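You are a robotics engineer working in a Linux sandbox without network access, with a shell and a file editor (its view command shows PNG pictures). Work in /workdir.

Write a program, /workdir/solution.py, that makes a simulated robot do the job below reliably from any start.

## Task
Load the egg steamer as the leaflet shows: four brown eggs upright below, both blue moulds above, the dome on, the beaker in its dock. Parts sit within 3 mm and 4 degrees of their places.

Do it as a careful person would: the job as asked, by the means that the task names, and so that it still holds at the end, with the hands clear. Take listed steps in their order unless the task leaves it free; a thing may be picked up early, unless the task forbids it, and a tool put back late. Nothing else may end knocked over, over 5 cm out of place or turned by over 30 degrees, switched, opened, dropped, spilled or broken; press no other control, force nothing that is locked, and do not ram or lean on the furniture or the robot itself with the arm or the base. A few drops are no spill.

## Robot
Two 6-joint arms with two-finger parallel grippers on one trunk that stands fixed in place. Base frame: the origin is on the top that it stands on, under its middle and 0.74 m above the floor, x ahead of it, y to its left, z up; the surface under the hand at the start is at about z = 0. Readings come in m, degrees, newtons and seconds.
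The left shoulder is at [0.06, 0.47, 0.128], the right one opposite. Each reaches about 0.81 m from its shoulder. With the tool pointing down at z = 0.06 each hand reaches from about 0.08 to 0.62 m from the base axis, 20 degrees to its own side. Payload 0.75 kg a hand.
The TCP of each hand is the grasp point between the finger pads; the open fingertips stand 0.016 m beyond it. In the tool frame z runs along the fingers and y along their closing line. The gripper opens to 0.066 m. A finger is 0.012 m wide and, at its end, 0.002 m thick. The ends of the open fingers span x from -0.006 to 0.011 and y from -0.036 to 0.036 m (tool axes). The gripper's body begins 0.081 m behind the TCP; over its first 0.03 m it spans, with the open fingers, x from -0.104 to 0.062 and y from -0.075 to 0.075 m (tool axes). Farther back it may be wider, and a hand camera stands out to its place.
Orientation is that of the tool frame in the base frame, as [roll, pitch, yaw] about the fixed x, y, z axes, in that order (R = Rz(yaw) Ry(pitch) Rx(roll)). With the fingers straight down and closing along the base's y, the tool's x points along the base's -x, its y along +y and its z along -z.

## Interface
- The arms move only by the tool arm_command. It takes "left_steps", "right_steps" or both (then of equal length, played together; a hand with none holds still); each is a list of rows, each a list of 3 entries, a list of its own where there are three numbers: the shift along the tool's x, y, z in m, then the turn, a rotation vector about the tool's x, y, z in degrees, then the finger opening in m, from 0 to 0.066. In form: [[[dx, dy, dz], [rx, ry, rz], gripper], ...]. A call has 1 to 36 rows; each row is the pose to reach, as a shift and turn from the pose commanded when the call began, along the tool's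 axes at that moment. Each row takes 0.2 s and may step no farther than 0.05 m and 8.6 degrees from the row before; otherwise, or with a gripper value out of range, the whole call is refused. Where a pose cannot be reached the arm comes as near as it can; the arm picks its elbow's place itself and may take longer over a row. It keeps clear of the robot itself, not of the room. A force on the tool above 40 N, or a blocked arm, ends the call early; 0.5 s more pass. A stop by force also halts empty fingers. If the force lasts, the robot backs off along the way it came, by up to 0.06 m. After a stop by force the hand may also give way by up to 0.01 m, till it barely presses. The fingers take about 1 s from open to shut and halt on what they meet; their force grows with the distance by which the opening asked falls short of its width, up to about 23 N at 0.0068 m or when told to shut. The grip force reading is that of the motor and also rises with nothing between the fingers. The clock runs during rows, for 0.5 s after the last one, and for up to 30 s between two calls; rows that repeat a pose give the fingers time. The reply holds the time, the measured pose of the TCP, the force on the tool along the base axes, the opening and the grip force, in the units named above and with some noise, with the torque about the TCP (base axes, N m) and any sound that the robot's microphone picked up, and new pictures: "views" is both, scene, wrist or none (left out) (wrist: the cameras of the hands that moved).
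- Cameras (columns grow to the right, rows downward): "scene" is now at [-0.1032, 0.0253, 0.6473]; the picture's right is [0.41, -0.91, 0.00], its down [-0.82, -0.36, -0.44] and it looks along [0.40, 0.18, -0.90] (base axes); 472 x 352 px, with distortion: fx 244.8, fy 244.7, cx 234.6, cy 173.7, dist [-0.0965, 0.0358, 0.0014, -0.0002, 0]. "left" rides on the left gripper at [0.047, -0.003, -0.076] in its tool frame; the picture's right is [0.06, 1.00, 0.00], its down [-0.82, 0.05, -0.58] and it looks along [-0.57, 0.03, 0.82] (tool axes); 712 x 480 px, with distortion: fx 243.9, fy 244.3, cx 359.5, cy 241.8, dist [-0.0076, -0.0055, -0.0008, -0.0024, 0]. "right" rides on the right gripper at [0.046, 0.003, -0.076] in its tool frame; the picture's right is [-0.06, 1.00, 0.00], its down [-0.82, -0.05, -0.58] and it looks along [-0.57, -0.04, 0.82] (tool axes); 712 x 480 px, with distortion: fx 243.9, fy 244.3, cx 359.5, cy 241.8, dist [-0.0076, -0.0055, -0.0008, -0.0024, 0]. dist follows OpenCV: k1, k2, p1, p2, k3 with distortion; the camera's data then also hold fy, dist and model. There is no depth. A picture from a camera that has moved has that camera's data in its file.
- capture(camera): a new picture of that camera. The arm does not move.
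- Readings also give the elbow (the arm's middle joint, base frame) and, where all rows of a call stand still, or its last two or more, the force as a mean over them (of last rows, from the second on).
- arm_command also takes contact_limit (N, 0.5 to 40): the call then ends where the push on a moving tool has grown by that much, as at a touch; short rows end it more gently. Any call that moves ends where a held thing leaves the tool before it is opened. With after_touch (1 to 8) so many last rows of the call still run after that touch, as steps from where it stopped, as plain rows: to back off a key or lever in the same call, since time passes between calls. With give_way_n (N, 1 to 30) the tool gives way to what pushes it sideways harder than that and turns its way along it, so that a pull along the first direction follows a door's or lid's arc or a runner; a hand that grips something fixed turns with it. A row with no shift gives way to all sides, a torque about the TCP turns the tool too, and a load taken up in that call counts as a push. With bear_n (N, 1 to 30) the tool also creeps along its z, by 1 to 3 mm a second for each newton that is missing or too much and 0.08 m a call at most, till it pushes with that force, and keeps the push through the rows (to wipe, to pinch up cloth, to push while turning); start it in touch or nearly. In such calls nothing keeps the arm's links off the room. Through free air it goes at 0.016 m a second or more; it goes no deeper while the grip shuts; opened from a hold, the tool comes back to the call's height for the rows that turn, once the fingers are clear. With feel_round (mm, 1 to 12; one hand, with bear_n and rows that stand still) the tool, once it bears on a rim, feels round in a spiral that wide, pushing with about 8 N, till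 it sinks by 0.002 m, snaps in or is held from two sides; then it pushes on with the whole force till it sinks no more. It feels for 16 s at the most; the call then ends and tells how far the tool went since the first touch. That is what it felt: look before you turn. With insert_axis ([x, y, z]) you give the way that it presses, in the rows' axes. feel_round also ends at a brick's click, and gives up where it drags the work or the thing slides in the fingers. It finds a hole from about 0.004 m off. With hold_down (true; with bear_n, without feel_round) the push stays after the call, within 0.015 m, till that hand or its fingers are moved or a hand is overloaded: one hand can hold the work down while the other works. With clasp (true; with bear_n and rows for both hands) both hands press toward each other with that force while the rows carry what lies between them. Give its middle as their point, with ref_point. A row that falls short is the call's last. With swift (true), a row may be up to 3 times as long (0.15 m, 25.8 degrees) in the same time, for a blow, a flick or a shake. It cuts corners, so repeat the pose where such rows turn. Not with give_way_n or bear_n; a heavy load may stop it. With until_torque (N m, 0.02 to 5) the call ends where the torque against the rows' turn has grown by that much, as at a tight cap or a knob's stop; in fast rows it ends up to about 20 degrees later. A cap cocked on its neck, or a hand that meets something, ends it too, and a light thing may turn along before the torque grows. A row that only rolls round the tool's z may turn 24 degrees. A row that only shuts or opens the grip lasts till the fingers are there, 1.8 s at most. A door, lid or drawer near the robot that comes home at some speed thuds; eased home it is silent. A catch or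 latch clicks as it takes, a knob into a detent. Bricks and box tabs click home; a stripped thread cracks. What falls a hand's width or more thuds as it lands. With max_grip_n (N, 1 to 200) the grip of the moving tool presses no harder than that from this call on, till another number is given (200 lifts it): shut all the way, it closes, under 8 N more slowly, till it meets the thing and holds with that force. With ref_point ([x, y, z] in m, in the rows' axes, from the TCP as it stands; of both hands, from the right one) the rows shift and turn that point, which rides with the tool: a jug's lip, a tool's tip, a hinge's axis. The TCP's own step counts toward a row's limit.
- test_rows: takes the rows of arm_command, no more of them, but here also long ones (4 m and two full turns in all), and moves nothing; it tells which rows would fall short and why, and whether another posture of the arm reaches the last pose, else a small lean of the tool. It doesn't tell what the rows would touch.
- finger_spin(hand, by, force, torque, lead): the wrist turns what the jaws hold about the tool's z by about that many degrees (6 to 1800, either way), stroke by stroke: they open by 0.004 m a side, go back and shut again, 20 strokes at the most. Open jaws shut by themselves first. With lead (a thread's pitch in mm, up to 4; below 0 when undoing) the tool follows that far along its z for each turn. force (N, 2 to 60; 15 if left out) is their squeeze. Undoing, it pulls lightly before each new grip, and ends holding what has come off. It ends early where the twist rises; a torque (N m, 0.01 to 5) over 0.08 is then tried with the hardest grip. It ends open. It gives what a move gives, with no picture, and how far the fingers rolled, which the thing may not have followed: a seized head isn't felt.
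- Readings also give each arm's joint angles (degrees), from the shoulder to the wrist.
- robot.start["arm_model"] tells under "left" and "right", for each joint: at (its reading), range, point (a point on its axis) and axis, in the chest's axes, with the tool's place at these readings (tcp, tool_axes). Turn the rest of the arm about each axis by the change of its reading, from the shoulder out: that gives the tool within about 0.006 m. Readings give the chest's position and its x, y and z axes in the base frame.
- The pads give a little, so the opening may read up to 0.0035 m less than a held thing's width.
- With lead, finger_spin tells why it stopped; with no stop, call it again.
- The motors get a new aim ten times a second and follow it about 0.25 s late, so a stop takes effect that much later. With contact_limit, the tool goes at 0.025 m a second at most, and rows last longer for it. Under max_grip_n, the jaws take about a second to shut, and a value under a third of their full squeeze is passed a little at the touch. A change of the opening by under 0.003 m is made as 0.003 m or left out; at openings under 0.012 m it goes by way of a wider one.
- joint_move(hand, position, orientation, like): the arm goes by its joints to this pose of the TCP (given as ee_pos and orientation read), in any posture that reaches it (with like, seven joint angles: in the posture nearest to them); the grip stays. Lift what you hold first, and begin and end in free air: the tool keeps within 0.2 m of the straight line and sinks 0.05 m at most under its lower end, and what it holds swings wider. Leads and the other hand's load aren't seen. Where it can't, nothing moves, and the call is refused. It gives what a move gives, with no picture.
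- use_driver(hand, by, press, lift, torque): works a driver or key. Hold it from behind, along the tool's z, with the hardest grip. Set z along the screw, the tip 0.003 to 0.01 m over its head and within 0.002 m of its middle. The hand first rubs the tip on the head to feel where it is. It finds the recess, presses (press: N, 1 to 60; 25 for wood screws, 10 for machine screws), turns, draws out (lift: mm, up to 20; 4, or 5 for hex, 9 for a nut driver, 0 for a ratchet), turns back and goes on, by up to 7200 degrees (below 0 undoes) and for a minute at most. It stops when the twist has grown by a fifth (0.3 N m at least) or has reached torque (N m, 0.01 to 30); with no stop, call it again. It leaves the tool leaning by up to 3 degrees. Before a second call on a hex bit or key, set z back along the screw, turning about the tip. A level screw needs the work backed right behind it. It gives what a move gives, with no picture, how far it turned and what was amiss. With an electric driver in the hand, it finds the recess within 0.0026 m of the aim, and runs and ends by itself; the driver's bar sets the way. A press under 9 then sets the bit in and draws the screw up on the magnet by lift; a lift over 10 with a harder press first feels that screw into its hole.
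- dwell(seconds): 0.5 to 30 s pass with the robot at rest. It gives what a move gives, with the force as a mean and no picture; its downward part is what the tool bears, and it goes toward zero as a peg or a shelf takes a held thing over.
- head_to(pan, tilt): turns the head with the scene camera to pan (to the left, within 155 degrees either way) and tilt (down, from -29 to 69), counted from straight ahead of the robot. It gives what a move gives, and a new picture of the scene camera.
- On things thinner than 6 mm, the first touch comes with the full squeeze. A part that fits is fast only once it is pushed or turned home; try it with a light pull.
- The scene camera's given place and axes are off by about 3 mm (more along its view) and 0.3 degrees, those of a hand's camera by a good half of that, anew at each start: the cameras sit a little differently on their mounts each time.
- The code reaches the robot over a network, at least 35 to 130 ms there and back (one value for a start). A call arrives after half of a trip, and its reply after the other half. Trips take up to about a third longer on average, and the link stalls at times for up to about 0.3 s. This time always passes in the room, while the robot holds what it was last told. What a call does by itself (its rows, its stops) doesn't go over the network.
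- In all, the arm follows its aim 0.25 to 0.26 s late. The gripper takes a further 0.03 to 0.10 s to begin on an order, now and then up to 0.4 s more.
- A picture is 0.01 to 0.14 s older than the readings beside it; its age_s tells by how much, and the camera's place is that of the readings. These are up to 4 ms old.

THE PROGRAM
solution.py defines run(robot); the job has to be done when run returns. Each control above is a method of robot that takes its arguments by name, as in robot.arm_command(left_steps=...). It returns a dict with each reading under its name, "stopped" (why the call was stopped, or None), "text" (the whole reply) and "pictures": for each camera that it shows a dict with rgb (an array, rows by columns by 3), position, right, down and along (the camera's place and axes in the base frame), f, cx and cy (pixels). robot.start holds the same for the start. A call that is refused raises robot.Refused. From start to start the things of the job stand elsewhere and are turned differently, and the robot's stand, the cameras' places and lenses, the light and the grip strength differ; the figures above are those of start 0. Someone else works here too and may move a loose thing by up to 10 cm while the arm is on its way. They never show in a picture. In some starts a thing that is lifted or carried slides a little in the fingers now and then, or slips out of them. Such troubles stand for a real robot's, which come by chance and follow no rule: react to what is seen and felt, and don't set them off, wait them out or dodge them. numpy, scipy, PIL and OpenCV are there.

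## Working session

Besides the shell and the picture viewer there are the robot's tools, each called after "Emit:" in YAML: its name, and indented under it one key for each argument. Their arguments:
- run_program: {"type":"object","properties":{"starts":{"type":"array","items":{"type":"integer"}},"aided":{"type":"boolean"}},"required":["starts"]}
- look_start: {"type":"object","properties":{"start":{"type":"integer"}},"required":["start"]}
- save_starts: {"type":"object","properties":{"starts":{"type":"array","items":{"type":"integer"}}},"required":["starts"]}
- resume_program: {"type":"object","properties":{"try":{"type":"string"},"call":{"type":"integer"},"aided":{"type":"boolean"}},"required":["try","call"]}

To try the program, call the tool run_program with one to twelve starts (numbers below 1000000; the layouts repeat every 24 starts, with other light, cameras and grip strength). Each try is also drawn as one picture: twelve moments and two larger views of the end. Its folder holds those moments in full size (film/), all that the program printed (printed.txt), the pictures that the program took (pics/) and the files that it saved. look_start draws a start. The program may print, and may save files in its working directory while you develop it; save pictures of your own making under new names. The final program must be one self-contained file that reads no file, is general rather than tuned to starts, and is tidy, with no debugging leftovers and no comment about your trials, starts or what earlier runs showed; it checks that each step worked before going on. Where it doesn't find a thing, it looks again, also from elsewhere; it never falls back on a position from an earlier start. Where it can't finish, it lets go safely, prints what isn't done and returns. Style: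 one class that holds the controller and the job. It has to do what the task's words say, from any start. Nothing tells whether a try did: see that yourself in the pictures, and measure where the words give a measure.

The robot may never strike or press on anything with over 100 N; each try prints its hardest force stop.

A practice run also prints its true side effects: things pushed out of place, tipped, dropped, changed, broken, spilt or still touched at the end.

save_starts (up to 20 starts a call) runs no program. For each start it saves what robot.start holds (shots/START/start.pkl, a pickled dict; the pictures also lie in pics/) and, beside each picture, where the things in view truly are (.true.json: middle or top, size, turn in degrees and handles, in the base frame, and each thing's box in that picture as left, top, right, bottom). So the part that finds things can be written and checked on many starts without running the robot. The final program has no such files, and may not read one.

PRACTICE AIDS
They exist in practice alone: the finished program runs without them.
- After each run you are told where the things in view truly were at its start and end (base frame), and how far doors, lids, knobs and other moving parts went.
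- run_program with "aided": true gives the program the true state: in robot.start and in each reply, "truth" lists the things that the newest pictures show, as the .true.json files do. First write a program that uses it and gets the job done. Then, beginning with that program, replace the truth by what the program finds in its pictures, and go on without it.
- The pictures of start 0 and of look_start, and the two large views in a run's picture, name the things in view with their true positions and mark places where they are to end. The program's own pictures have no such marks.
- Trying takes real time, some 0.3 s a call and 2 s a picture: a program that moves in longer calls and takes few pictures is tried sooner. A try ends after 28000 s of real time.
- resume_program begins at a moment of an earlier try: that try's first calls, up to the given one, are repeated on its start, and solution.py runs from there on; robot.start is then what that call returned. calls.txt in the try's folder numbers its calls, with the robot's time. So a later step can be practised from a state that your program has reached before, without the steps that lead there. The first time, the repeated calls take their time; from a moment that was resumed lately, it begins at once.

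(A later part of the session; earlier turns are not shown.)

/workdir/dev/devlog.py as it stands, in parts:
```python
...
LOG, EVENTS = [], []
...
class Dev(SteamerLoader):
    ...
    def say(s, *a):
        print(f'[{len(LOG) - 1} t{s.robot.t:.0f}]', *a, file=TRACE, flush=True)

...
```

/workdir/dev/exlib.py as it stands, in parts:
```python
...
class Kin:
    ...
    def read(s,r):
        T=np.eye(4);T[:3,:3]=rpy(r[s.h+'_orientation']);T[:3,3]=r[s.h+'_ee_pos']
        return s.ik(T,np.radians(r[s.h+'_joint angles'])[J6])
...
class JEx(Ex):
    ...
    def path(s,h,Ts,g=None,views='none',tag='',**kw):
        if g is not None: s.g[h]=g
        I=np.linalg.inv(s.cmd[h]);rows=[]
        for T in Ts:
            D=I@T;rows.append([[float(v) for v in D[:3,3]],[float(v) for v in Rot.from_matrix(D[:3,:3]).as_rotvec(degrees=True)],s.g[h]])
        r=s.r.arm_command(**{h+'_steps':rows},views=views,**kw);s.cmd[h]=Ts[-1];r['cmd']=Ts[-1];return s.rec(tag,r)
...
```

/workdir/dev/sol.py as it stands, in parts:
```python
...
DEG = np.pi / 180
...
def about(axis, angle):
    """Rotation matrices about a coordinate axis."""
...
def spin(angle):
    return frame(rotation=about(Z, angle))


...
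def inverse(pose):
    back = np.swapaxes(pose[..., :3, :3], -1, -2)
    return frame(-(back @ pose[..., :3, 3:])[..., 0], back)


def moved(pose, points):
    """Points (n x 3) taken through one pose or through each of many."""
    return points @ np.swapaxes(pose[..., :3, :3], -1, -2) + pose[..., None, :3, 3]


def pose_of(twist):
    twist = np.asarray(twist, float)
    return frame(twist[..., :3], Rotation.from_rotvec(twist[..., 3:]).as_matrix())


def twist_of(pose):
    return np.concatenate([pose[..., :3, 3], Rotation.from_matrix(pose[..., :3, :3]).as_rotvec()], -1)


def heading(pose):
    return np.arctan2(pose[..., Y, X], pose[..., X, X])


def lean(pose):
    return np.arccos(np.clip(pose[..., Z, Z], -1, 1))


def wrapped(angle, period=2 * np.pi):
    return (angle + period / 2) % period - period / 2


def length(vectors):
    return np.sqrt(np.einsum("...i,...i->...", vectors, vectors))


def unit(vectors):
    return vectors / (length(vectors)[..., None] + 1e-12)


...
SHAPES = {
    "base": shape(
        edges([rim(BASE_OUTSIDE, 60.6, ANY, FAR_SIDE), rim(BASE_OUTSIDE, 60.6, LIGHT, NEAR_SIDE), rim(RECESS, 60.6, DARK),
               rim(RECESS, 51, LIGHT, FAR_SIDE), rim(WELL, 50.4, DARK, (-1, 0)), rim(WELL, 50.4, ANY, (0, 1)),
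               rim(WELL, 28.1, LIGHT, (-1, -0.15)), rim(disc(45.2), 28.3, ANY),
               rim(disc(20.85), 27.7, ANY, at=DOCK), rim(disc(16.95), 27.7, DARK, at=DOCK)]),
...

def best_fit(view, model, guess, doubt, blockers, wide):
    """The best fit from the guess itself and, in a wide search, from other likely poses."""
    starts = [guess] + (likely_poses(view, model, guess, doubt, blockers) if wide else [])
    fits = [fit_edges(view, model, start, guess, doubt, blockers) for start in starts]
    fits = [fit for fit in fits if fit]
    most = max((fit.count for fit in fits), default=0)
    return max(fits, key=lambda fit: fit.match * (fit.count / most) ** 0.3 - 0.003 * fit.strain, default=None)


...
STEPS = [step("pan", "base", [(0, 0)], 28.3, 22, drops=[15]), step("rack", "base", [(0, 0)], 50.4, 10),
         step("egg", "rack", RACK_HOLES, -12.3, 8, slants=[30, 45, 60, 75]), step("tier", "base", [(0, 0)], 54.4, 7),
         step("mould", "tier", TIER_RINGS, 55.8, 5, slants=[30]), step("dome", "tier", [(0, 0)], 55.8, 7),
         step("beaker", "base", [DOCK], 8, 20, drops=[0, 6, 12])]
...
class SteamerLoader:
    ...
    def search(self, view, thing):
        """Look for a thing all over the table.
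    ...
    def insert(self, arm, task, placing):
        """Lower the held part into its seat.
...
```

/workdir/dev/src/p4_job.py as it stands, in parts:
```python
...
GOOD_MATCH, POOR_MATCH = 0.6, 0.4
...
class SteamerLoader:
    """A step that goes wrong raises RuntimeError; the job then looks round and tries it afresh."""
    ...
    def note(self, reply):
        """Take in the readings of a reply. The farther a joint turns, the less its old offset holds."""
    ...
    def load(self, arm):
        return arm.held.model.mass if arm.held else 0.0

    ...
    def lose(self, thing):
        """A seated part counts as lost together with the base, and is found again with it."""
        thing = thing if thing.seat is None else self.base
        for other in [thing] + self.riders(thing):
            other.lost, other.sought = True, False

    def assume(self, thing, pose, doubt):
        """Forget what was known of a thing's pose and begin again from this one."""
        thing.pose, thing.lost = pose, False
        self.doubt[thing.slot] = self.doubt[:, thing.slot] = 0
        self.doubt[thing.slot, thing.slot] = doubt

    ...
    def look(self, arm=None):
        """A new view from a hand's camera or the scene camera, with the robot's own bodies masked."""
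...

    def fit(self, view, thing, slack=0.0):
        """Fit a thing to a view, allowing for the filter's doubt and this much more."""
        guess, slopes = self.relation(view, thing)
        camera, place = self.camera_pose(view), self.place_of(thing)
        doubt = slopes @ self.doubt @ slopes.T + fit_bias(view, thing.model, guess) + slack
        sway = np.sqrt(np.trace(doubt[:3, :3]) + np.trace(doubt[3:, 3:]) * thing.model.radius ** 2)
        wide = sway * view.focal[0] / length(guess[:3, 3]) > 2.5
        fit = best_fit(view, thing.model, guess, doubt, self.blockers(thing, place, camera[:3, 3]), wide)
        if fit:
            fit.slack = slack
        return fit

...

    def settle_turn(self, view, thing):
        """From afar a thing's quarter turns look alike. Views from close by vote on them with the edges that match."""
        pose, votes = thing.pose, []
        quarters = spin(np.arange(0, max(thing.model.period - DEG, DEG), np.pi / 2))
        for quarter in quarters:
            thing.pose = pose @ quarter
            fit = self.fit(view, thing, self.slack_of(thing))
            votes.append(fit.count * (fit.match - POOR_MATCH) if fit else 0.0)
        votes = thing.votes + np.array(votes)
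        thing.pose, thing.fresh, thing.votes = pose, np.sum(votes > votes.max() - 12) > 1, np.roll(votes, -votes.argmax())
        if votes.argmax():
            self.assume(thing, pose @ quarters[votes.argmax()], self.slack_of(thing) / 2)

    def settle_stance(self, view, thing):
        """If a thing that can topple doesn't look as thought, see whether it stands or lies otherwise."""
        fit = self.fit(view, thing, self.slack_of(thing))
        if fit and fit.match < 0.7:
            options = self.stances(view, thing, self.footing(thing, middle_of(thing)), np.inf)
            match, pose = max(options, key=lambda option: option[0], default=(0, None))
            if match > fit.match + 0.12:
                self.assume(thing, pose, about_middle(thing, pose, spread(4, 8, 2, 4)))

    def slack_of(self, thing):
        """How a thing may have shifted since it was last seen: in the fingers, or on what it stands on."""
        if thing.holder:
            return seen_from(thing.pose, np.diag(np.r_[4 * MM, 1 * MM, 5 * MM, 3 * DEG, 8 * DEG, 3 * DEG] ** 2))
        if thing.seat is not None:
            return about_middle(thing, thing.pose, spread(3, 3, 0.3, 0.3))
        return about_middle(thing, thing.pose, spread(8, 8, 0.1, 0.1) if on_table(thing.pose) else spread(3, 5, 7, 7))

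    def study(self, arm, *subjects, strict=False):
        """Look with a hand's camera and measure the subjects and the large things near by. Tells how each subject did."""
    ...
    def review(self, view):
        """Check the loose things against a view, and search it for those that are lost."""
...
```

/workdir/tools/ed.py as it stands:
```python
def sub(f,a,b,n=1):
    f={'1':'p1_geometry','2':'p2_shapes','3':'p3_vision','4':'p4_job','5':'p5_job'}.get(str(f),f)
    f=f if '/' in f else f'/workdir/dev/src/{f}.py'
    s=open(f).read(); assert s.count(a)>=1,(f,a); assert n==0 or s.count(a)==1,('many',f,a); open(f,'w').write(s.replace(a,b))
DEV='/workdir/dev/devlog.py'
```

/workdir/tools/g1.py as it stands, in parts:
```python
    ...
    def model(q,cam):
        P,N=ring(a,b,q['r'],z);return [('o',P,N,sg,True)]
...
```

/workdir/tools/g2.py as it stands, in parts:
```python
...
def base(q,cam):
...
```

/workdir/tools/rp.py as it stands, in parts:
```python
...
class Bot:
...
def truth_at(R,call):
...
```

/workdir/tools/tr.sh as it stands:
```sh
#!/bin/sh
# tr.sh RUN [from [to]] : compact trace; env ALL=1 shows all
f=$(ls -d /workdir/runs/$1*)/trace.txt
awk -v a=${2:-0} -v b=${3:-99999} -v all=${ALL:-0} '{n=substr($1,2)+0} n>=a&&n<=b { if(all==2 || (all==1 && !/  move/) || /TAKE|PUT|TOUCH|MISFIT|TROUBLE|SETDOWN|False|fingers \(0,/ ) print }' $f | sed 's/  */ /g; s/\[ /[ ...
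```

View /workdir/v/p.png

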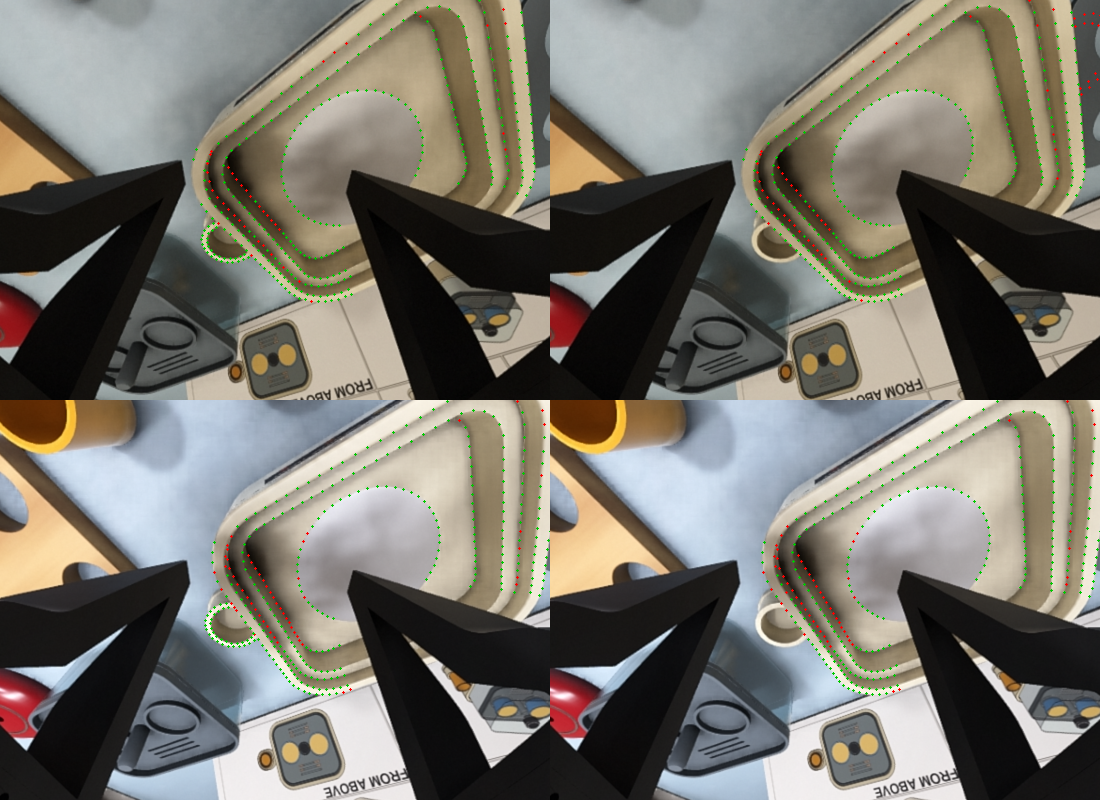

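```bash
cd /workdir/tools; python3 - <<'E'
from ed import *
sub(3,'''def best_fit(view, model, guess, doubt, blockers, wide):
    """The best fit from the guess itself and, in a wide search, from other likely poses."""
    starts = [guess] + (likely_poses''','''def best_fit(view, model, guess, doubt, blockers, wide, hints=()):
    """The best fit from the guess itself, from the hints and, in a wide search, from other likely poses."""
    starts = [guess, *hints] + (likely_poses''')
sub(4,'def fit(self, view, thing, slack=0.0):','def fit(self, view, thing, slack=0.0, hints=()):')
sub(4,'camera[:3, 3]), wide)','camera[:3, 3]), wide, hints)')
s=open('/workdir/dev/src/p4_job.py').read()
a=s.index('    def settle_turn(');b=s.index('    def settle_stance(')
s=s[:a]+'''    def settle_turn(self, view, thing):
        """From afar a thing's quarter turns look alike. Views from close by vote on them with the edges that match.

        Each turn is also fitted from where the best one was found. Only its dock tells the base's ends apart,
        so that needs a clearer vote.
        """
        pose, hints = thing.pose, []
        quarters = spin(np.arange(0, max(thing.model.period - DEG, DEG), np.pi / 2))
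        votes = np.full(len(quarters), -np.inf)
        for index in 2 * list(range(len(quarters))):
            thing.pose = pose @ quarters[index]
            fit = self.fit(view, thing, self.slack_of(thing), [hint @ quarters[index] for hint in hints])
            vote = fit.count * (fit.match - POOR_MATCH) if fit else 0.0
            if fit and vote > votes.max():
                hints = [fit.pose @ inverse(quarters[index])]
            votes[index] = max(votes[index], vote)
        votes += thing.votes
        best = votes.argmax() if votes.max() > votes[0] + 4 else 0
        thing.pose, thing.votes = pose, np.roll(votes, -best)
        thing.fresh = np.sum(votes > votes.max() - (40 if thing is self.base else 12)) > 1
        if best:
            self.assume(thing, pose @ quarters[best], self.slack_of(thing) / 2)

'''+s[b:]
open('/workdir/dev/src/p4_job.py','w').write(s)
sub(DEV,'''    def settle_stance(s''','''    def settle_turn(s, view, thing):
        h = heading(thing.pose)
        super().settle_turn(view, thing)
        if thing.model.period: s.say('VOTE', thing.kind, round(h / DEG), '->', round(heading(thing.pose) / DEG), np.round(thing.votes), thing.fresh)

    def settle_stance(s''')
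E
cd ..; dev/build.sh; cat > /tmp/s23.py <<'E'
# replay the first calls of runs open-loop through the filter: base votes
import sys; sys.path.insert(0,'/workdir/tools')
from rp import *
import glob,os
def one(run):
    R=load(run);bot=Bot(R);j=SteamerLoader(bot);out=[];true=truth_at(R,len(R.LOG)-1)['base'][0]['yaw'];k=0
    subj={e['call'] for e in R.EV if e['ev']=='measure' and e['kind']=='base'}
    for c,(n,kw,r) in enumerate(R.LOG[1:],1):
        j.note(r)
        if n!='capture': continue
        cam,p=next(iter(r['pictures'].items()));bot.reply={'pictures':{cam:{**p,'rgb':cv2.imread(R.pic[c])[:,:,::-1].copy()}}}
        if cam=='scene': j.review(j.look());out.append(f"S{'?' if j.base.lost else round(wrapped(heading(j.base.pose)-true*DEG)/DEG)}")
        elif not j.base.lost:
            ok=j.study(j.arms[cam=='right'],j.base,strict=True)[0];out.append(f"{round(wrapped(heading(j.base.pose)-true*DEG)/DEG)}{np.round(j.base.votes).astype(int).tolist()}{'' if ok else 'X'}")
            k+=1
            if not ok: j.lose(j.base);k=0
            if k==3 or not j.base.fresh and ok: break
        if c>16: break
    return run+' '+' '.join(out)+(' FRESH' if j.base.fresh else '')
from multiprocessing import Pool
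with Pool(2) as P:
    for r in P.imap(one,[os.path.basename(d) for p in sys.argv[1:] for d in sorted(glob.glob(f'/workdir/runs/{p}*'))]): print(r,flush=True)
E
python3 /tmp/s23.py 030 027 026; C=150 tools/tr.sh 030_start25 | grep "egg" | grep -v "egg\*" | head -24
```

```text
030_start24 S? S-8 -1[94, -33, 75, -44] -1[152, -80, 132, -97]X S0 -1[95, -5, 74, -7] 1[228, -20, 194, -84] 1[348, -54, 305, -120]
030_start25 S-1 2[138, -12, 116, -20] 0[276, -6, 234, -28]
030_start29 S0 0[137, -19, 112, -16] 1[321, -50, 283, -27] 1[518, -46, 466, -62]
030_start30 S-1 -3[141, -35, 133, -45] -1[316, -67, 293, -66] -1[472, -113, 434, -71] FRESH
030_start32 S177 -1[140, -51, 126, -46] -1[311, -68, 281, -49] 0[503, -84, 458, -89]
030_start33 S0 0[122, -12, 98, -6] 0[266, -11, 221, -15]
030_start34 S0 -2[126, -11, 104, 2] -1[285, -32, 248, -32] 0[463, -60, 406, -86]
030_start35 S0 1[146, -18, 120, -29] 1[325, -65, 285, -44] 1[437, -81, 380, -56]
030_start37 S0 0[141, 16, 118, -31] -1[317, 26, 277, -51] 0[462, 9, 414, -71]
030_start38 S76 76[-15, -92, -15, -72]X S0 1[128, 13, 102, 8] 1[304, 9, 266, -8] 1[410, 17, 357, -2]
027_start26 S0 -1[128, -26, 104, -41] 0[288, -60, 247, -50]
027_start27 S0 1[128, -10, 105, -3] 0[289, -34, 249, -2]
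027_start28 S0 0[121, -2, 100, -3] -1[267, -39, 237, -13] 0[394, -95, 355, -61] FRESH
027_start31 S0 1[126, -19, 101, -30] 1[299, -27, 260, -81] 1[465, -49, 414, -81]
027_start33 S0 0[122, -20, 98, 3] 0[268, -15, 223, 9]
027_start36 S-1 1[24, -62, 26, -49] 1[146, -78, 125, -50] 2[256, -93, 229, -78] FRESH
027_start39 S1 0[113, -62, 105, -11] 1[229, -71, 199, -38] 1[349, -87, 306, -51]
027_start40 S177 3[140, -59, 132, -57] 1[321, -89, 294, -78] 0[467, -102, 427, -90]
027_start42 S-180 -2[110, -53, 97, -49] -1[254, -68, 227, -88] -1[330, -120, 303, -136] FRESH
027_start43 S0 1[116, -5, 93, -4] 1[293, -14, 251, -15]
027_start45 S0 1[116, -19, 93, -19] 2[295, -40, 256, -25] 1[461, -62, 407, -102]
027_start47 S1 S1 1[150, -57, 135, -59] 0[274, -61, 240, -81] 0[418, -74, 374, -102]
026_start10 S0 -2[142, -23, 112, -36] 1[309, -24, 267, -65]
026_start17 S0 1[132, -28, 107, -39] 1[303, -58, 263, -81]
026_start19 S0 2[147, 4, 120, -11] 2[335, -50, 290, -39]
026_start20 S0 -2[147, -3, 125, 18] 1[293, -34, 253, 23]
026_start21 S1 1[125, -11, 97, -33] -1[263, -14, 207, -62]
026_start22 S1 0[126, -17, 123, -52] 1[271, -66, 254, -109] 1[398, -133, 366, -181] FRESH
026_start23 S1 0[137, -29, 126, -34] 0[246, -46, 213, -63] 1[396, -48, 349, -78]
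026_start5 S0 0[115, -24, 91, -15] 0[288, -56, 251, -34] 1[453, -84, 401, -105]
026_start7 S2 2[-14, -59, -19, -74]X S-1 0[128, -19, 107, -22] 0[303, -40, 267, -33] 0[492, -53, 443, -32]
026_start8 S? S1 0[143, -2, 118, -22] 1[235, 5, 203, -26] 1[235, 5, 203, -26]X FRESH
[71 t100] TAKE left egg [164.4 126.6 -0.] joints [-73.1 10.6 114.7 0. 54.7 2.1] lean 0
[75 t106] PUT left egg 0 0.0 0 effort 0.57 joints [-33.5 18.8 94.5 -0.2 66.9 2.5]
[89 t129] MISFIT egg [0.6 0.5 2.1 0.] [-0.7 0.6 -1.1 2. 0.7] | true [415. 233. 67.] tilt 1 est-true [2.8 -0.2 -2.4]
[94 t139] TAKE left egg [107.1 193.3 -0.] joints [-80.3 -1.9 131.6 -0. 50.4 -4.1] lean 0
[98 t144] PUT left egg 3 0.0 0 effort 0.63 joints [-32.2 3.5 116.2 0.5 60.6 3.3]
[112 t167] MISFIT egg [0.2 0. 0.6 0.] [-0.4 0.2 -0.1 0.4 0.5] | true [346. 291. 67.] tilt 1 est-true [1.4 -0.2 -1.4]
[117 t175] TAKE left egg [287.3 35.7 3.] joints [-62.4 32.2 79. 0. 68.8 -2.8] lean 0
[121 t181] PUT left egg 2 0.0 0 effort 0.92 joints [-26. 11.6 105.5 -0.3 63. -34.5]
[136 t204] MISFIT egg [0.2 1.1 0.8 0.] [-0.1 0.6 1.1 0.8 0.2] | true [405. 300. 67.] tilt 0 est-true [1.7 0.2 -0.2]
[141 t211] TAKE left egg [212.8 -25.5 3.] joints [-72.9 37.9 69. 0. 73.2 4.1] lean 0
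[145 t216] PUT left egg 1 0.0 0 effort 1.19 joints [-39.5 11.8 105.3 -0.2 63.1 -48.6]
[159 t239] MISFIT egg [0.1 0. 0.8 0.] [-0.2 -0.4 -0.1 -0.8 0.2] | true [356. 224. 67.] tilt 0 est-true [2.2 -0.2 -1.2]
```

```bash
cd /workdir; cat > /tmp/s24.py <<'E'
import sys; sys.path.insert(0,'/workdir/tools')
from rp import *
import glob,os
for run in [os.path.basename(d) for p in sys.argv[1:] for d in sorted(glob.glob(f'/workdir/runs/{p}*'))]:
    R=load(run);H={};mv={e['call']:e for e in R.EV if e['ev']=='move'}
    for c,(n,kw,r) in enumerate(R.LOG):
        tcp=np.array(r['left_ee_pos']) if 'left_ee_pos' in r else None
        for t in r.get('truth') or []:
            if 'brown' in t['name'] and .062<t['centre'][2]<.072:
                k=next((k for k in H if length(np.array(k)-t['centre'][:2])<.012),None) or tuple(t['centre'][:2])
                if k in H and abs(H[k]-t['tilt'])>=3:
                    st=kw.get('left_steps');g=mv.get(c) or [mv[i] for i in mv if i<c][-1];T=g['got']
                    print(run[1:3],run[9:],c,n[:3],st and (len(st),round(st[-1][2],4)),'tilt',H[k],'->',t['tilt'],'egg in tool',np.round(moved(inverse(T),np.array([t['centre']]))[0]*1e3),'lean',round(180-lean(T)/DEG),r.get('left_force'))
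                H[k]=t['tilt']
E
python3 /tmp/s24.py 027 030; grep -h "MISFIT egg " runs/027*/trace.txt runs/030*/trace.txt | sed 's/  */ /g; s/\[ /[/g' | awk '{gsub(/\[/,"",$7); e=$7; for(i=1;i<=NF;i++) if($i=="tilt") t=$(i+1); if (e>2.4||t>2) printf "%s/%s ", e, t}'
```

```text
27 28 187 arm (4, 0.0) tilt 31 -> 2 egg in tool [-2. -3.  8.] lean 40 [1.0, -3.0, 5.6]
30 24 186 arm (4, 0.0) tilt 4 -> 0 egg in tool [-1. -1. 11.] lean 1 [-0.7, -0.6, 11.6]
30 25 185 arm (3, 0.0) tilt 0 -> 3 egg in tool [ 24. -46.  72.] lean 20 [-3.6, 0.4, 3.7]
30 30 148 arm (3, 0.0) tilt 7 -> 1 egg in tool [-2.  2. 12.] lean 1 [0.0, 0.7, 1.4]
2.6/1 31.5/31 2.8/3 1.8/3 3.8/2 3.2/4 2.9/7 2.9/1 3./1 
```

```bash
cd /workdir; ALL=2 C=190 tools/tr.sh 030_start25 174 198 | grep -v "see . \(holder\|base\|rack\)"; python3 - <<'E'
import sys; sys.path.insert(0,'/workdir/tools')
from rp import *
R=load('030_start25')
for c in range(178,200): print(c,[(t['name'][:5],t['tilt'],*np.round(np.array(t['centre'])*1e3).astype(int).tolist()) for t in R.LOG[c][2].get('truth') or [] if 'brown' in t['name'] or 'tier' in t['name']]) if R.LOG[c][0]=='capture' else 0
E
ALL=1 C=190 tools/tr.sh 030_start30 128 146 | grep -v "see . \(holder\|base\|rack\)"; ALL=1 C=190 tools/tr.sh 027_start28 | grep -B3 -A3 "can't be"
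```

```text
[174 t260] move l [382.3 263.2 137.1] miss [-0.9 -0.1 3.3] [-0.1 -0.3 -0.4] F [-6.2, 2.4, 13.4]
[174 t260] TOUCH 8.4
[175 t260] see l tier* True n155 m0.84 s1 [0.5 -1. 0.2 -0.9 -0.3 0.3] | true [381. 263. 104.] tilt 1 est-true [2.2 0.1 0.6]
[175 t260] MISFIT tier* [0.4 5.7 1.1 0.1] [0.6 -0.8 5.7 -1.1 -0.2] | true [381. 263. 104.] tilt 1 est-true [2.2 0.1 0.6]
[176 t269] TOUCH feel it sank and bears again, or is held from two sides; the comm ['the left tool went since the first touch: [-0.0012, -0.0001, -0.0013]']
[177 t269] see l tier* True n154 m0.81 s2 [0.8 -1.1 0.3 -1. -0.6 0.3] | true [380. 263. 103.] tilt 3 est-true [2.8 0.2 0.6]
[178 t271] move l [383.9 264.3 133.6] miss [-1.8 -0.8 6.4] [0. -0.7 -0.8] F [-14.7, 8.3, 12.1]
[178 t271] TOUCH 8.1
[179 t271] see l tier* True n155 m0.83 s1 [0.3 -0.5 0.3 -0.6 -0.2 0.7] | true [381. 263. 104.] tilt 1 est-true [2.6 0.2 0.6]
[179 t271] MISFIT tier* [0.6 5.7 1.2 0.2] [0.6 -1.3 5.7 -1.2 -0.1] | true [381. 263. 104.] tilt 1 est-true [2.6 0.2 0.6]
[180 t272] move l [382.7 263.3 153.3] miss [-1.4 -0.4 -4.4] [0.4 0.3 -0.2] F [1.1, -0.8, -4.9]
[181 t272] see l tier* True n158 m0.85 s1 [-0.8 1.1 0. 0.8 0.7 -0.1] | true [379. 262. 113.] tilt 1 est-true [2.6 0.4 0.3]
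[182 t273] move l [382.8 263.2 144.3] miss [0.9 0.2 -1.7] [-0.1 0.3 -0.1] F [0.3, -0.2, 1.8]
[183 t275] move l [382.8 263.2 137.1] miss [1.2 -0.4 3.6] [-0.1 -0.4 -0.3] F [-0.4, 1.2, 6.6]
[183 t275] TOUCH 9.0
[184 t275] see l tier* True n159 m0.81 s1 [0.3 -0.5 0.1 -0.5 -0.2 0.5] | true [383. 263. 105.] tilt 1 est-true [2.6 -0.6 0.1]
[184 t275] MISFIT tier* [2.3 6.2 0.8 0.2] [-0.7 -2.9 6.2 -0.8 0.] | true [383. 263. 105.] tilt 1 est-true [2.6 -0.6 0.1]
[185 t285] TOUCH feel ['the left tool went since the first touch: [0.008, 0.0128, -0.0005]']
[186 t285] see l tier* True n153 m0.78 s11 [0.5 1.7 1.8 1.3 -0.4 0.7] | true [390. 275. 106.] tilt 1 est-true [2.8 0.5 -0.8]
[187 t287] move l [384.4 266.1 134.2] miss [6.9 7.6 5.1] [0.1 -0.7 0.7] F [2.3, 1.4, 13.6]
[187 t287] TOUCH 8.5
[188 t287] see l tier* True n153 m0.76 s4 [0.3 0.9 1.1 0.6 -0. -0.9] | true [390. 273. 106.] tilt 0 est-true [2.5 0.2 -1.1]
[188 t287] MISFIT tier* [14.4 6. 0.2 0.1] [8.6 -11.7 6. -0.2 -0.1] | true [390. 273. 106.] tilt 0 est-true [2.5 0.2 -1.1]
[189 t289] move l [381.8 263.6 151.9] miss [1.1 3.2 -6.1] [0.7 0.9 0.3] F [1.2, -0.3, -5.6]
[190 t289] see l tier* True n153 m0.80 s1 [-0. 0.2 0.5 0.1 0.2 -0.] | true [381. 267. 112.] tilt 1 est-true [2.2 -0.2 -0.2]
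[191 t290] move l [383. 264.7 142.6] miss [-0.6 -0. 1.5] [0.3 0.3 0.1] F [4.8, -3.1, -1.5]
[192 t291] move l [383. 264.7 142.6] miss [-0.3 -0.2 1.] [0.1 0.1 0.1] F [3.3, -2.8, -0.4]
[193 t292] move l [383. 264.7 138.2] miss [-0.3 -0.5 1.6] [-0.2 -0.2 0.1] F [0.5, -0.1, 2.4]
[194 t294] move l [383. 264.7 134.2] miss [-0.2 -1.1 4.4] [-0.3 -0.5 0.1] F [-4.8, 2.1, 11.6]
[194 t294] TOUCH 8.5
[195 t294] see l tier* True n153 m0.79 s0 [0.7 0. 0.3 -0. -0.4 0.1] | true [382. 263. 105.] tilt 1 est-true [2.3 0.6 -0.3]
[195 t294] MISFIT tier* [1.9 5.8 0.5 0.1] [0.3 -2.3 5.8 -0.5 -0.] | true [382. 263. 105.] tilt 1 est-true [2.3 0.6 -0.3]
[196 t310] TOUCH feel ['the left tool went since the first touch: [-0.0022, 0.0025, -0.0057]']
[197 t310] see l tier* True n149 m0.78 s10 [-0.2 0.5 1.3 0.6 -0. 1.3] | true [379. 264. 100.] tilt 1 est-true [3. 0.9 -0.5]
[198 t312] move l [381.4 264.5 129.3] miss [0.4 -0.5 1.3] [-0.2 0.4 -0.] F [-11.8, 1.1, 12.9]
[198 t312] TOUCH 1.3
179 [('brown', 2, 416, 233, 66), ('brown', 0, 405, 300, 67), ('brown', 0, 356, 224, 67), ('brown', 1, 346, 291, 67), ('upper', 1, 381, 263, 104)]
181 [('brown', 2, 416, 233, 66), ('brown', 0, 405, 300, 67), ('brown', 0, 356, 224, 67), ('brown', 1, 346, 291, 67), ('upper', 1, 379, 262, 113)]
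184 [('brown', 2, 416, 233, 66), ('brown', 0, 405, 300, 67), ('brown', 0, 356, 224, 67), ('brown', 1, 346, 291, 67), ('upper', 1, 383, 263, 105)]
186 [('brown', 2, 416, 233, 66), ('brown', 0, 405, 300, 67), ('brown', 3, 357, 224, 66), ('brown', 3, 346, 291, 67), ('upper', 1, 390, 275, 106)]
188 [('brown', 2, 416, 233, 66), ('brown', 0, 405, 300, 67), ('brown', 2, 357, 224, 66), ('brown', 4, 346, 291, 67), ('upper', 0, 390, 273, 106)]
190 [('brown', 2, 416, 233, 66), ('brown', 0, 405, 300, 67), ('brown', 2, 357, 224, 66), ('brown', 4, 346, 291, 67), ('upper', 1, 381, 267, 112)]
195 [('brown', 2, 416, 233, 66), ('brown', 0, 405, 300, 67), ('brown', 2, 357, 224, 66), ('brown', 4, 346, 291, 67), ('upper', 1, 382, 263, 105)]
197 [('brown', 2, 416, 233, 66), ('brown', 0, 405, 300, 67), ('brown', 2, 357, 224, 66), ('brown', 5, 346, 291, 67), ('upper', 1, 379, 264, 100)]
199 [('brown', 2, 416, 233, 66), ('brown', 0, 405, 300, 67), ('brown', 2, 357, 224, 66), ('brown', 5, 346, 291, 67), ('upper', 0, 380, 263, 99)]
[130 t238] see l egg True n40 m0.93 s0 [-0. 1. -0.7 2.1 -1.6 -0.1] | true [326. 209. 67.] tilt 1 est-true [-3.6 -1. -1.8]
[132 t243] see l egg True n40 m0.98 s1 [-0. 0.3 -1.1 -0.6 -0.7 0.] | true [326. 209. 67.] tilt 1 est-true [-3.8 -0.9 -1.3]
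[132 t243] MISFIT egg [0.6 0.1 1.3 0.] [-0.1 0.3 0.1 1.1 -0.7] | true [326. 209. 67.] tilt 1 est-true [-3.8 -0.9 -1.3]
[133 t243] CHOOSE egg left 0.74 cpu 0.7
[135 t249] see l egg True n40 m0.85 s2 [0.1 -0.8 -2.7 -0.5 -0.1 -0.1] | true [286. -7. 31.] tilt 0 est-true [-3.1 -1.2 -0.]
[137 t251] see l egg True n40 m0.86 s1 [0.2 -1. -2.4 -0.5 0.1 0.3] | true [286. -7. 31.] tilt 0 est-true [-3.2 -1.4 -0.]
[137 t251] TAKE left egg [282.8 -8.4 3.] joints [-65. 39.9 65.2 0. 74.9 -4.5] lean 0
[140 t256] fingers (0, 13) gap 0.0416 12.3
[142 t258] see l egg* True n24 m0.82 s1 [0.8 0. -1.1 0.1 -0.8 -0.1] | true [284. -7. 59.] tilt 0 est-true [-2.6 -0.9 -0.1]
[142 t258] PUT left egg 0 0.0 0 effort 0.3 joints [-45.5 24.4 84.8 -0.5 70.8 -0.7]
[146 t264] see l egg* True n25 m0.93 s1 [0.3 -0.2 -1.3 0.6 0.3 0.2] | true [385. 142. 87.] tilt 0 est-true [-2.3 -0.7 -0.4]
[147 t250] see l base None n12 m0.72 s1 [-0.4 0. 0.6 0.2 -0.2 0.1] 
[147 t250] STANCE TAKE egg 0 -> 101 -94 | true [157. -13. 22.] tilt 102 est-true [2.1 0.4 -0.4]
[147 t250] see l egg True n40 m0.97 s0 [-0.2 0. 0. 0.1 0.2 -0.] | true [157. -13. 22.] tilt 102 est-true [2.1 0.4 -0.3]
[147 t250] TROUBLE the egg can't be taken as planned
[148 t250] see S dome None n19 m0.92 s2 [3.1 -3.9 -4.3 -1.2 -0.6 -0.] | true [279. 513. 34.] tilt 0 est-true [2.6 2.8 -0.5]
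[148 t250] see S mould None n17 m0.99 s1 [14.1 13.1 -24.4 2.5 -3.1 -0.] | true [247. 347. 15.] tilt 0 est-true [3.4 1.3 0.]
[148 t250] CHOOSE egg left 4.76 cpu 0.7
```

```bash
cd /workdir; python3 - <<'E'
import sys; sys.path.insert(0,'/workdir/tools')
from rp import *
import glob,os
# things that moved while not near the hand's grip
for run in [os.path.basename(d) for p in ('026','027','030') for d in sorted(glob.glob(f'/workdir/runs/{p}*'))]:
    R=load(run);prev=None;out=[]
    held={}
    for c,(n,kw,r) in enumerate(R.LOG):
        if c%1==0 and n in('capture','start'):
            T=truth_at(R,c) if c<1 or 1 else 0
            tcp=[np.array([x for _,_,x in R.LOG[:c+1] if a+'_ee_pos' in x][-1][a+'_ee_pos']) for a in('left','right')]
            if prev:
                for k,L in T.items():
                    for t,u in zip(L,prev.get(k,[])):
                        d=length(np.array(t['centre'])-u['centre']);z=t['centre'][2]-SHAPES[k].height/2
                        if k!='leaflet' and (d>.003 or abs(t['tilt']-u['tilt'])>5) and z<.004 and u['centre'][2]-SHAPES[k].height/2<.004:
                            out.append(f"[{c}]{k}{np.round(np.array(u['centre'][:2])*1e3).astype(int)}+{d*1e3:.0f}t{t['tilt']}y{t['yaw']-u['yaw']:.0f}")
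            prev=T
    if out: print(run[1:3],run[9:],*out)
E
cat > /tmp/s25.py <<'E'
import re,glob,sys,collections
S=collections.defaultdict(list)
for f in sorted(glob.glob('/workdir/runs/02[14567]_*/trace.txt')+glob.glob('/workdir/runs/03*/trace.txt')):
    cur=None
    for l in open(f):
        m=re.search(r'PUT \w+ (\w+)',l)
        if m: cur=[f.split('/')[3][1:3]+'/'+f.split('start')[1].split('/')[0]];S[m[1]].append(cur)
        elif cur and 'TOUCH feel' in l: cur.append('F')
        elif cur and 'TOUCH' in l: cur.append(l.split()[-1])
for k,L in S.items(): print(k,len(L),'retries',sum(len(c)>2 for c in L),[' '.join(c) for c in L if len(c)>2])
E
python3 /tmp/s25.py
```

```text
26 21 [6]base[360 134]+39t0y-1
26 5 [87]egg[223 183]+98t93y106
26 7 [7]base[335 249]+53t0y-2
27 28 [147]egg[159  12]+25t102y277
27 36 [6]base[386 129]+30t0y2
27 42 [12]pan[272 495]+84t0y0 [13]pan[352 471]+9t0y0
27 43 [37]rack[413 324]+54t0y1
27 45 [33]rack[420 340]+51t0y1
30 24 [246]mould[167 287]+64t0y2 [247]mould[229 270]+10t0y-1
30 25 [12]pan[242 437]+46t0y0 [77]egg[209 -24]+97t0y0
30 29 [246]beaker[151  72]+86t0y-1
30 30 [70]egg[118 -18]+103t87y-2
30 32 [34]rack[420 440]+61t0y1
30 33 [87]egg[ 140 -122]+114t0y-85
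30 35 [49]rack[418 439]+68t0y1 [121]egg[ 203 -104]+102t0y-92
pan 48 retries 4 ['26/7 5.2 -2.1', '27/26 1.0 -0.7', '27/31 6.8 1.2', '27/47 8.7 -0.8']
rack 51 retries 15 ['21/12 9.0 3.0', '21/3 9.6 8.8 2.6', '21/6 11.9 1.9', '24/16 12.3 F 1.9', '25/17 13.1 F 8.1 2.1', '26/20 8.6 2.1', '27/26 10.5 2.2', '27/27 11.3 F 2.0', '27/36 9.2 2.4', '27/40 8.6 2.2', '27/43 11.0 2.1', '27/47 8.6 2.6', '30/24 11.1 10.5 2.0', '30/25 8.2 2.3', '30/29 8.2 2.5']
egg 219 retries 8 ['21/12 0.6 0.7', '21/3 -0.4 -0.1', '24/13 2.7 0.7', '24/15 0.7 -0.0', '24/16 3.6 1.1', '26/19 1.5 -0.9', '27/26 0.7 -0.4', '27/28 -0.0 1.8']
tier 33 retries 21 ['21/12 7.4 7.6 7.0 7.8 7.7 7.6 20.0', '21/12 8.5 8.6 7.6 7.9 8.5 1.7', '21/3 5.8 6.0 4.2', '21/3 8.0 2.1', '21/4 7.2 7.8 7.5 7.1 7.8 6.5 19.3', '21/4 7.4 1.3', '21/6 6.8 7.3 6.7 5.8 6.3 7.5 1.0', '25/7 6.7 F 1.5', '26/17 8.6 F 2.1', '26/19 8.5 F 5.9 3.8 4.7 1.6', '26/20 8.5 F 1.9', '26/21 5.3 F 0.5', '26/23 7.4 F 1.7', '26/5 8.0 F 1.1', '30/24 7.0 8.9 9.1 F 7.4 6.6 6.9 2.5', '30/25 8.4 F 8.1 9.0 F 8.5 8.5 F 1.3', '30/29 5.5 1.9', '30/30 5.0 F 2.2', '30/33 7.5 F 1.2', '30/37 6.9 F 1.0', '30/38 5.4 F 0.7']
mould 60 retries 0 []
dome 27 retries 12 ['21/3 11.4 3.1', '21/6 6.1 3.2', '21/9 5.9 3.3', '26/10 6.5 3.1', '26/19 6.6 3.6', '26/20 6.2 3.0', '26/8 6.6 3.1', '30/24 6.6 3.3', '30/25 6.9 3.6', '30/32 8.9 F 2.8', '30/33 6.9 2.9', '30/34 6.4 3.3']
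beaker 28 retries 4 ['26/17 17.6 1.1', '26/22 17.7 3.1', '30/25 7.8 1.1', '30/29 16.3 1.1']
```

```bash
cd /workdir; cat > /tmp/s26.py <<'E'
import sys; sys.path.insert(0,'/workdir/tools')
from rp import *
import glob,os,re
kind=sys.argv[1];task=[t for t in STEPS if t.kind==kind][0]
for run in [os.path.basename(d) for p in sys.argv[2:] for d in sorted(glob.glob(f'/workdir/runs/{p}*'))]:
    L=open(f'/workdir/runs/{run}/trace.txt').read().split('\n');i=[i for i,l in enumerate(L) if re.search(r'PUT \w+ '+kind,l)]
    if not i: continue
    R=load(run);l=next(l for l in L[i[0]:] if 'TOUCH' in l);c=int(l[1:].split()[0]);short=float(l.split()[-1])
    def rel(c):
        e=[e for e in R.EV if e['ev']=='fit' and e['call']<=c and e['kind']==kind][-1];H=[o for k,o in e['others'] if k==task.host][0]
        P=e['place']@pose_of(twist_of(inverse(e['guess'])@e['fit'].pose)*.7) ;S=H@task.seats[0]
        T=truth_at(R,c);t=T[kind][0];h=T[task.host][0];hc=np.array(h['centre'])-(about(Z,h['yaw']*DEG)@(.023,0,0))*(task.host=='base')
        mid=(P@SHAPES[kind].middle)[:3,3]
        return (P-S)[:2,3]*1e3,(P-S)[:2,2]/DEG,wrapped(heading(P)-heading(S),np.pi)/DEG,(mid-S[:3,3])[:2]*1e3,(np.array(t['centre'])-hc)[:2]*1e3,t['tilt'],wrapped((t['yaw']-h['yaw'])*DEG,np.pi)/DEG
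    a=rel(c+1);mv=[e for e in R.EV if e['ev']=='move' and e['call']==c][0]
    print(run[1:3],run[9:].ljust(2),f'{short:4.1f} est foot',np.round(a[0],1),'lean',np.round(a[1],1),f'yaw {a[2]:.1f} mid',np.round(a[3],1),'| true mid',np.round(a[4],1),'tilt',a[5],f'yaw {a[6]:.0f} | pitch',round(180-lean(mv['got'])/DEG),'miss',np.round((mv['got']-mv['goal'])[:2,3]*1e3,1))
E
python3 /tmp/s26.py tier 025 026 030 | sed 's/  */ /g; s/\[ /[/g' | sort -k3 -n
```

```text
30 35 1.6 est foot [0.3 -0.6] lean [0.1 0.1] yaw -0.0 mid [0.2 -0.5] | true mid [-0.4 -1.9] tilt 0 yaw 0 | pitch 20 miss [-0. -0.1]
26 10 1.8 est foot [0.7 -1.1] lean [0.2 -0.1] yaw -0.0 mid [0.8 -1.1] | true mid [0.6 -1.9] tilt 0 yaw 0 | pitch 20 miss [0.6 -0.3]
26 22 1.8 est foot [0.3 0.3] lean [0.1 -0.1] yaw -0.1 mid [0.3 0.3] | true mid [0.8 0.2] tilt 0 yaw 0 | pitch 30 miss [0.4 -0.7]
30 32 1.9 est foot [0.7 -0.1] lean [0.2 -0.1] yaw 0.1 mid [0.8 -0.2] | true mid [0.8 -1. ] tilt 0 yaw 0 | pitch 20 miss [0.6 -0.2]
30 34 2.1 est foot [0.3 -0.3] lean [0.1 -0. ] yaw 0.1 mid [0.4 -0.3] | true mid [0.6 -0.9] tilt 0 yaw 0 | pitch 20 miss [0.8 -0.1]
26 7 2.2 est foot [1.7 -0.9] lean [0.1 0.1] yaw 0.2 mid [1.7 -0.7] | true mid [1. -0.9] tilt 0 yaw 0 | pitch 20 miss [1.6 -1. ]
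25 18 2.3 est foot [0.8 -0.6] lean [0.1 -0. ] yaw 0.1 mid [0.9 -0.5] | true mid [0. -0.9] tilt 0 yaw 0 | pitch 10 miss [0.5 -0.8]
26 8 2.4 est foot [1.3 -1.4] lean [-0.1 0.2] yaw 0.1 mid [1.1 -1.2] | true mid [0.8 -2. ] tilt 0 yaw 0 | pitch 20 miss [0.9 -0.7]
25 10 2.6 est foot [1.1 -1.2] lean [0. 0.1] yaw -0.1 mid [1.1 -1.2] | true mid [0.6 -0.9] tilt 0 yaw 0 | pitch 20 miss [0.7 -0.7]
30 30 5.0 est foot [1.4 -3.8] lean [-0.2 1.2] yaw 0.3 mid [1.1 -2.9] | true mid [2. -4.] tilt 1 yaw 0 | pitch 41 miss [0.5 -0.8]
26 21 5.3 est foot [1.1 -1.9] lean [0.8 -0.2] yaw 0.0 mid [1.8 -2. ] | true mid [-0.4 1.4] tilt 1 yaw 0 | pitch 31 miss [2.2 -1.4]
30 38 5.4 est foot [0.8 -0.7] lean [-1.2 0. ] yaw 0.1 mid [-0.3 -0.7] | true mid [-0.2 -1. ] tilt 2 yaw 1 | pitch 10 miss [-1. -0.9]
30 29 5.5 est foot [0.4 0.1] lean [-1.2 0.9] yaw 0.0 mid [-0.5 0.8] | true mid [-0.2 0. ] tilt 2 yaw 0 | pitch 30 miss [-0.5 1. ]
25 7 6.7 est foot [0. 0.1] lean [0.2 0.9] yaw -0.3 mid [0.2 0.9] | true mid [-0.2 -1. ] tilt 2 yaw 0 | pitch 0 miss [0.6 0.9]
30 37 6.9 est foot [1.8 -0.9] lean [-0.7 0. ] yaw -0.2 mid [1.2 -1. ] | true mid [2. -1.] tilt 1 yaw 0 | pitch 30 miss [0.8 -0.6]
30 24 7.0 est foot [1.4 -0.7] lean [-1.6 0.1] yaw 0.0 mid [0.2 -0.5] | true mid [0.2 -1. ] tilt 2 yaw 0 | pitch 10 miss [-1.3 -0.1]
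26 23 7.4 est foot [0.8 -1. ] lean [-0.5 0.9] yaw -0.1 mid [0.3 -0.2] | true mid [0.1 -1.1] tilt 1 yaw 0 | pitch 41 miss [0.2 1.5]
30 33 7.5 est foot [0.3 -2. ] lean [-0. 0.9] yaw -0.0 mid [0.2 -1.4] | true mid [0.4 -2.9] tilt 1 yaw 0 | pitch 20 miss [0.3 -0.3]
26 5 8.0 est foot [4. -2.5] lean [-0.1 0.2] yaw 0.2 mid [3.8 -2.4] | true mid [2.8 -3. ] tilt 0 yaw 0 | pitch 31 miss [3.7 -1.8]
30 25 8.4 est foot [0.5 0.6] lean [-0.9 -0.2] yaw -0.2 mid [-0.3 0.3] | true mid [1.6 0.3] tilt 1 yaw 0 | pitch 20 miss [-0.9 -0.1]
26 19 8.5 est foot [1.8 -1.3] lean [-0. 0.1] yaw -0.4 mid [1.6 -1.3] | true mid [1.4 -1.9] tilt 0 yaw -1 | pitch 41 miss [1.2 -1.4]
26 20 8.5 est foot [0.8 -0.1] lean [-0.4 -0.2] yaw -0.0 mid [0.4 -0.3] | true mid [1.8 0.2] tilt 1 yaw 0 | pitch 20 miss [-0.4 -0.3]
26 17 8.6 est foot [1.9 0. ] lean [-0.5 -0.1] yaw 0.2 mid [1.5 0.1] | true mid [1.4 -0.9] tilt 1 yaw 1 | pitch 20 miss [1. 0.1]
```

```bash
cd /workdir; cat > /tmp/s27.py <<'E'
import sys; sys.path.insert(0,'/workdir/tools')
from rp import *
import glob,os,re,collections
D=collections.defaultdict(list)
for run in [os.path.basename(d) for p in sys.argv[1:] for d in sorted(glob.glob(f'/workdir/runs/{p}*'))]:
    R=load(run);mv=[e for e in R.EV if e['ev']=='move' and e['arm']=='left']
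    for a,b,c in zip(mv,mv[1:],mv[2:]):
        if a['a'][1:]==(True,) and a['a'][0]==.012 and b['a']==(.004,False) and b['load']:
            for nm,e in (('0 settle',a),('1 first',b),('2 second',c)):
                if nm[0]=='2' and e['a']!=(.004,False): continue
                m=(e['got']-e['goal'])[:3,3]*1e3;o=unit((e['goal'][:3,3]-(.06,.47,0))*[1,1,0]);t=np.cross((0,0,1),o)
                if nm[0]!='0' and m[2]>1.8: continue
                rot=twist_of(e['got']@inverse(e['goal']))[3:]/DEG
                D[b['load'],nm].append([m@o,m@t,m[2],rot@t,rot@o,*(e['joints']-e['want'])/DEG*10,*(e['want']-e['before'][0])/DEG])
np.set_printoptions(precision=1,suppress=True,linewidth=200)
for k in sorted(D): x=np.array(D[k]);print(k,len(x),'out,tan,z',x[:,:3].mean(0),'sd',x[:,:3].std(0),'rot',np.round(x[:,3:5].mean(0)*10),'j/10',x[:,5:11].mean(0),'sd',x[:,5:11].std(0),'dq',x[:,11:].mean(0)[[1,2,4]])
E
python3 /tmp/s27.py 025 026 027 030 | sed 's/  */ /g; s/\[ /[/g'
```

```text
(0.02, '0 settle') 18 out,tan,z [0.1 -0.2 0. ] sd [0.5 0.5 1. ] rot [-0. -0.] j/10 [-0.1 0.1 -0.5 -0.2 0.2 -0.4] sd [0.8 1.7 3. 1.3 2.4 1.1] dq [0.2 0.9 -1.1]
(0.02, '1 first') 16 out,tan,z [0.3 -0.2 -0.1] sd [0.5 0.4 0.8] rot [-0. -0.] j/10 [-0.1 0.2 -0.4 -0.1 -0.3 0.3] sd [0.6 1.4 2.5 0.8 2. 1.2] dq [0.3 0.6 -0.8]
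(0.02, '2 second') 15 out,tan,z [0.1 -0.2 0.3] sd [0.4 0.6 0.7] rot [-1. -0.] j/10 [-0.2 -0.5 0.1 -0.1 -0.4 0.7] sd [0.7 1.2 1.6 0.8 1.5 1.7] dq [0.3 0.6 -0.8]
(0.04, '0 settle') 47 out,tan,z [0.1 0. 0.1] sd [0.4 0.5 0.8] rot [-0. -0.] j/10 [0.1 -0.1 -0.2 -0.1 0. 0.1] sd [0.9 1.6 1.8 1.3 2. 1.8] dq [0.4 1.1 -1.3]
(0.04, '1 first') 46 out,tan,z [0.1 0. 0. ] sd [0.5 0.5 0.6] rot [0. 0.] j/10 [-0. 0.2 -0.3 0.2 0.1 -0.1] sd [0.8 1.1 1.7 1.2 2. 1.8] dq [0.2 0.8 -1. ]
(0.04, '2 second') 30 out,tan,z [0.2 -0. 0.7] sd [0.5 0.4 0.8] rot [-1. -0.] j/10 [-0. -0.8 -0.4 -0. -0.1 0.5] sd [0.7 0.8 1.9 0.9 1.9 1.9] dq [0.2 0.7 -1. ]
(0.05, '0 settle') 36 out,tan,z [-0. 0. -0.] sd [0.4 0.5 0.7] rot [-0. 0.] j/10 [-0. -0.1 0.2 0.3 -0.1 -0.3] sd [0.7 1. 1.5 1. 1.7 1.6] dq [0.5 0.9 -1.4]
(0.05, '1 first') 31 out,tan,z [0.1 0.1 0.2] sd [0.4 0.4 0.8] rot [-0. 0.] j/10 [-0.1 -0.2 -0.2 0.4 0.1 -0.4] sd [0.7 1.2 1.8 0.9 2.3 1.4] dq [0.4 0.6 -1. ]
(0.05, '2 second') 25 out,tan,z [0.2 0.1 0. ] sd [0.6 0.4 0.6] rot [-0. 0.] j/10 [0.1 0.3 -0.5 0.2 0.1 0. ] sd [0.6 1.5 2.1 0.6 2. 1. ] dq [0.4 0.6 -1. ]
(0.06, '0 settle') 158 out,tan,z [-0.1 0. -0.2] sd [0.5 0.5 0.7] rot [0. -0.] j/10 [0.1 0.3 -0.1 0. 0.3 -0.1] sd [0.9 1.3 1.9 1.5 2. 2.1] dq [0.5 0.8 -1.5]
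(0.06, '1 first') 158 out,tan,z [-0. 0. -0.1] sd [0.5 0.5 0.6] rot [0. -0.] j/10 [0.1 0.2 -0. -0.1 -0. 0.3] sd [0.8 1.3 1.6 1.4 1.8 1.9] dq [0.4 0.6 -1. ]
(0.06, '2 second') 140 out,tan,z [0.2 0. 0.6] sd [0.5 0.5 0.6] rot [-0. -0.] j/10 [0.1 -0.3 -0.7 -0.1 0.9 0.4] sd [0.7 1.2 1.7 1.2 1.8 1.8] dq [0.4 0.5 -1. ]
(0.09, '0 settle') 20 out,tan,z [0. 0. -0.2] sd [0.4 0.4 0.6] rot [1. 0.] j/10 [-0.2 0.4 -0.1 0.4 0.2 0.1] sd [0.9 1. 1.7 1.2 1.7 1.3] dq [0.1 1.5 -1.6]
(0.09, '1 first') 18 out,tan,z [0.1 0.1 0.1] sd [0.6 0.7 1.1] rot [-0. 0.] j/10 [-0. -0.1 -0. 0.5 -0.2 0.7] sd [1.2 0.9 1.9 0.9 2. 1.9] dq [0.1 1. -1.1]
(0.09, '2 second') 3 out,tan,z [0.6 0. 1.5] sd [0.2 0.5 0.2] rot [-3. 0.] j/10 [-0. -1.4 -1.1 0.2 -0.6 1.2] sd [0.8 0.6 1. 0.2 1.5 1.6] dq [0.2 0.8 -0.9]
(0.1, '0 settle') 38 out,tan,z [-0.1 0. -0.1] sd [0.4 0.5 0.7] rot [1. -0.] j/10 [0.1 0.3 -0.2 -0. 0.6 0.1] sd [0.9 1.1 1.4 1. 1.9 1.9] dq [0.4 0.8 -1.5]
(0.1, '1 first') 37 out,tan,z [-0.1 0.1 -0.3] sd [0.6 0.5 0.7] rot [0. -0.] j/10 [0.1 0.2 0.3 -0. -0.2 0.2] sd [0.9 1.7 1.9 1.3 1.6 2.1] dq [0.4 0.6 -1.1]
(0.1, '2 second') 33 out,tan,z [-0. -0. -0.1] sd [0.6 0.3 0.7] rot [0. -0.] j/10 [0.1 0.1 0.1 -0.3 -0.2 0.1] sd [0.6 1.4 2.3 1.1 2.2 1.6] dq [0.5 0.5 -1.1]
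(0.12, '0 settle') 28 out,tan,z [0. -0.1 -0.4] sd [0.4 0.7 0.6] rot [1. -0.] j/10 [0. 0.8 -0.4 -0.3 0.6 0.6] sd [1. 1.2 1.4 2.1 1.9 2.9] dq [0.3 0.8 -1.2]
(0.12, '1 first') 24 out,tan,z [0.2 -0.1 0.6] sd [0.4 0.4 0.9] rot [-0. -0.] j/10 [-0.2 0. -1. -0.1 0.8 -0.2] sd [0.8 1.2 1.4 2.5 1.6 2.6] dq [0.3 0.8 -1.2]
(0.12, '2 second') 3 out,tan,z [-0. -0.1 1.1] sd [0.3 0.2 0.4] rot [-0. -0.] j/10 [0.1 -1. -1. -0.6 1.6 1. ] sd [0.6 0.9 0.8 1.5 1.2 1.6] dq [0.4 0.8 -1.3]
```

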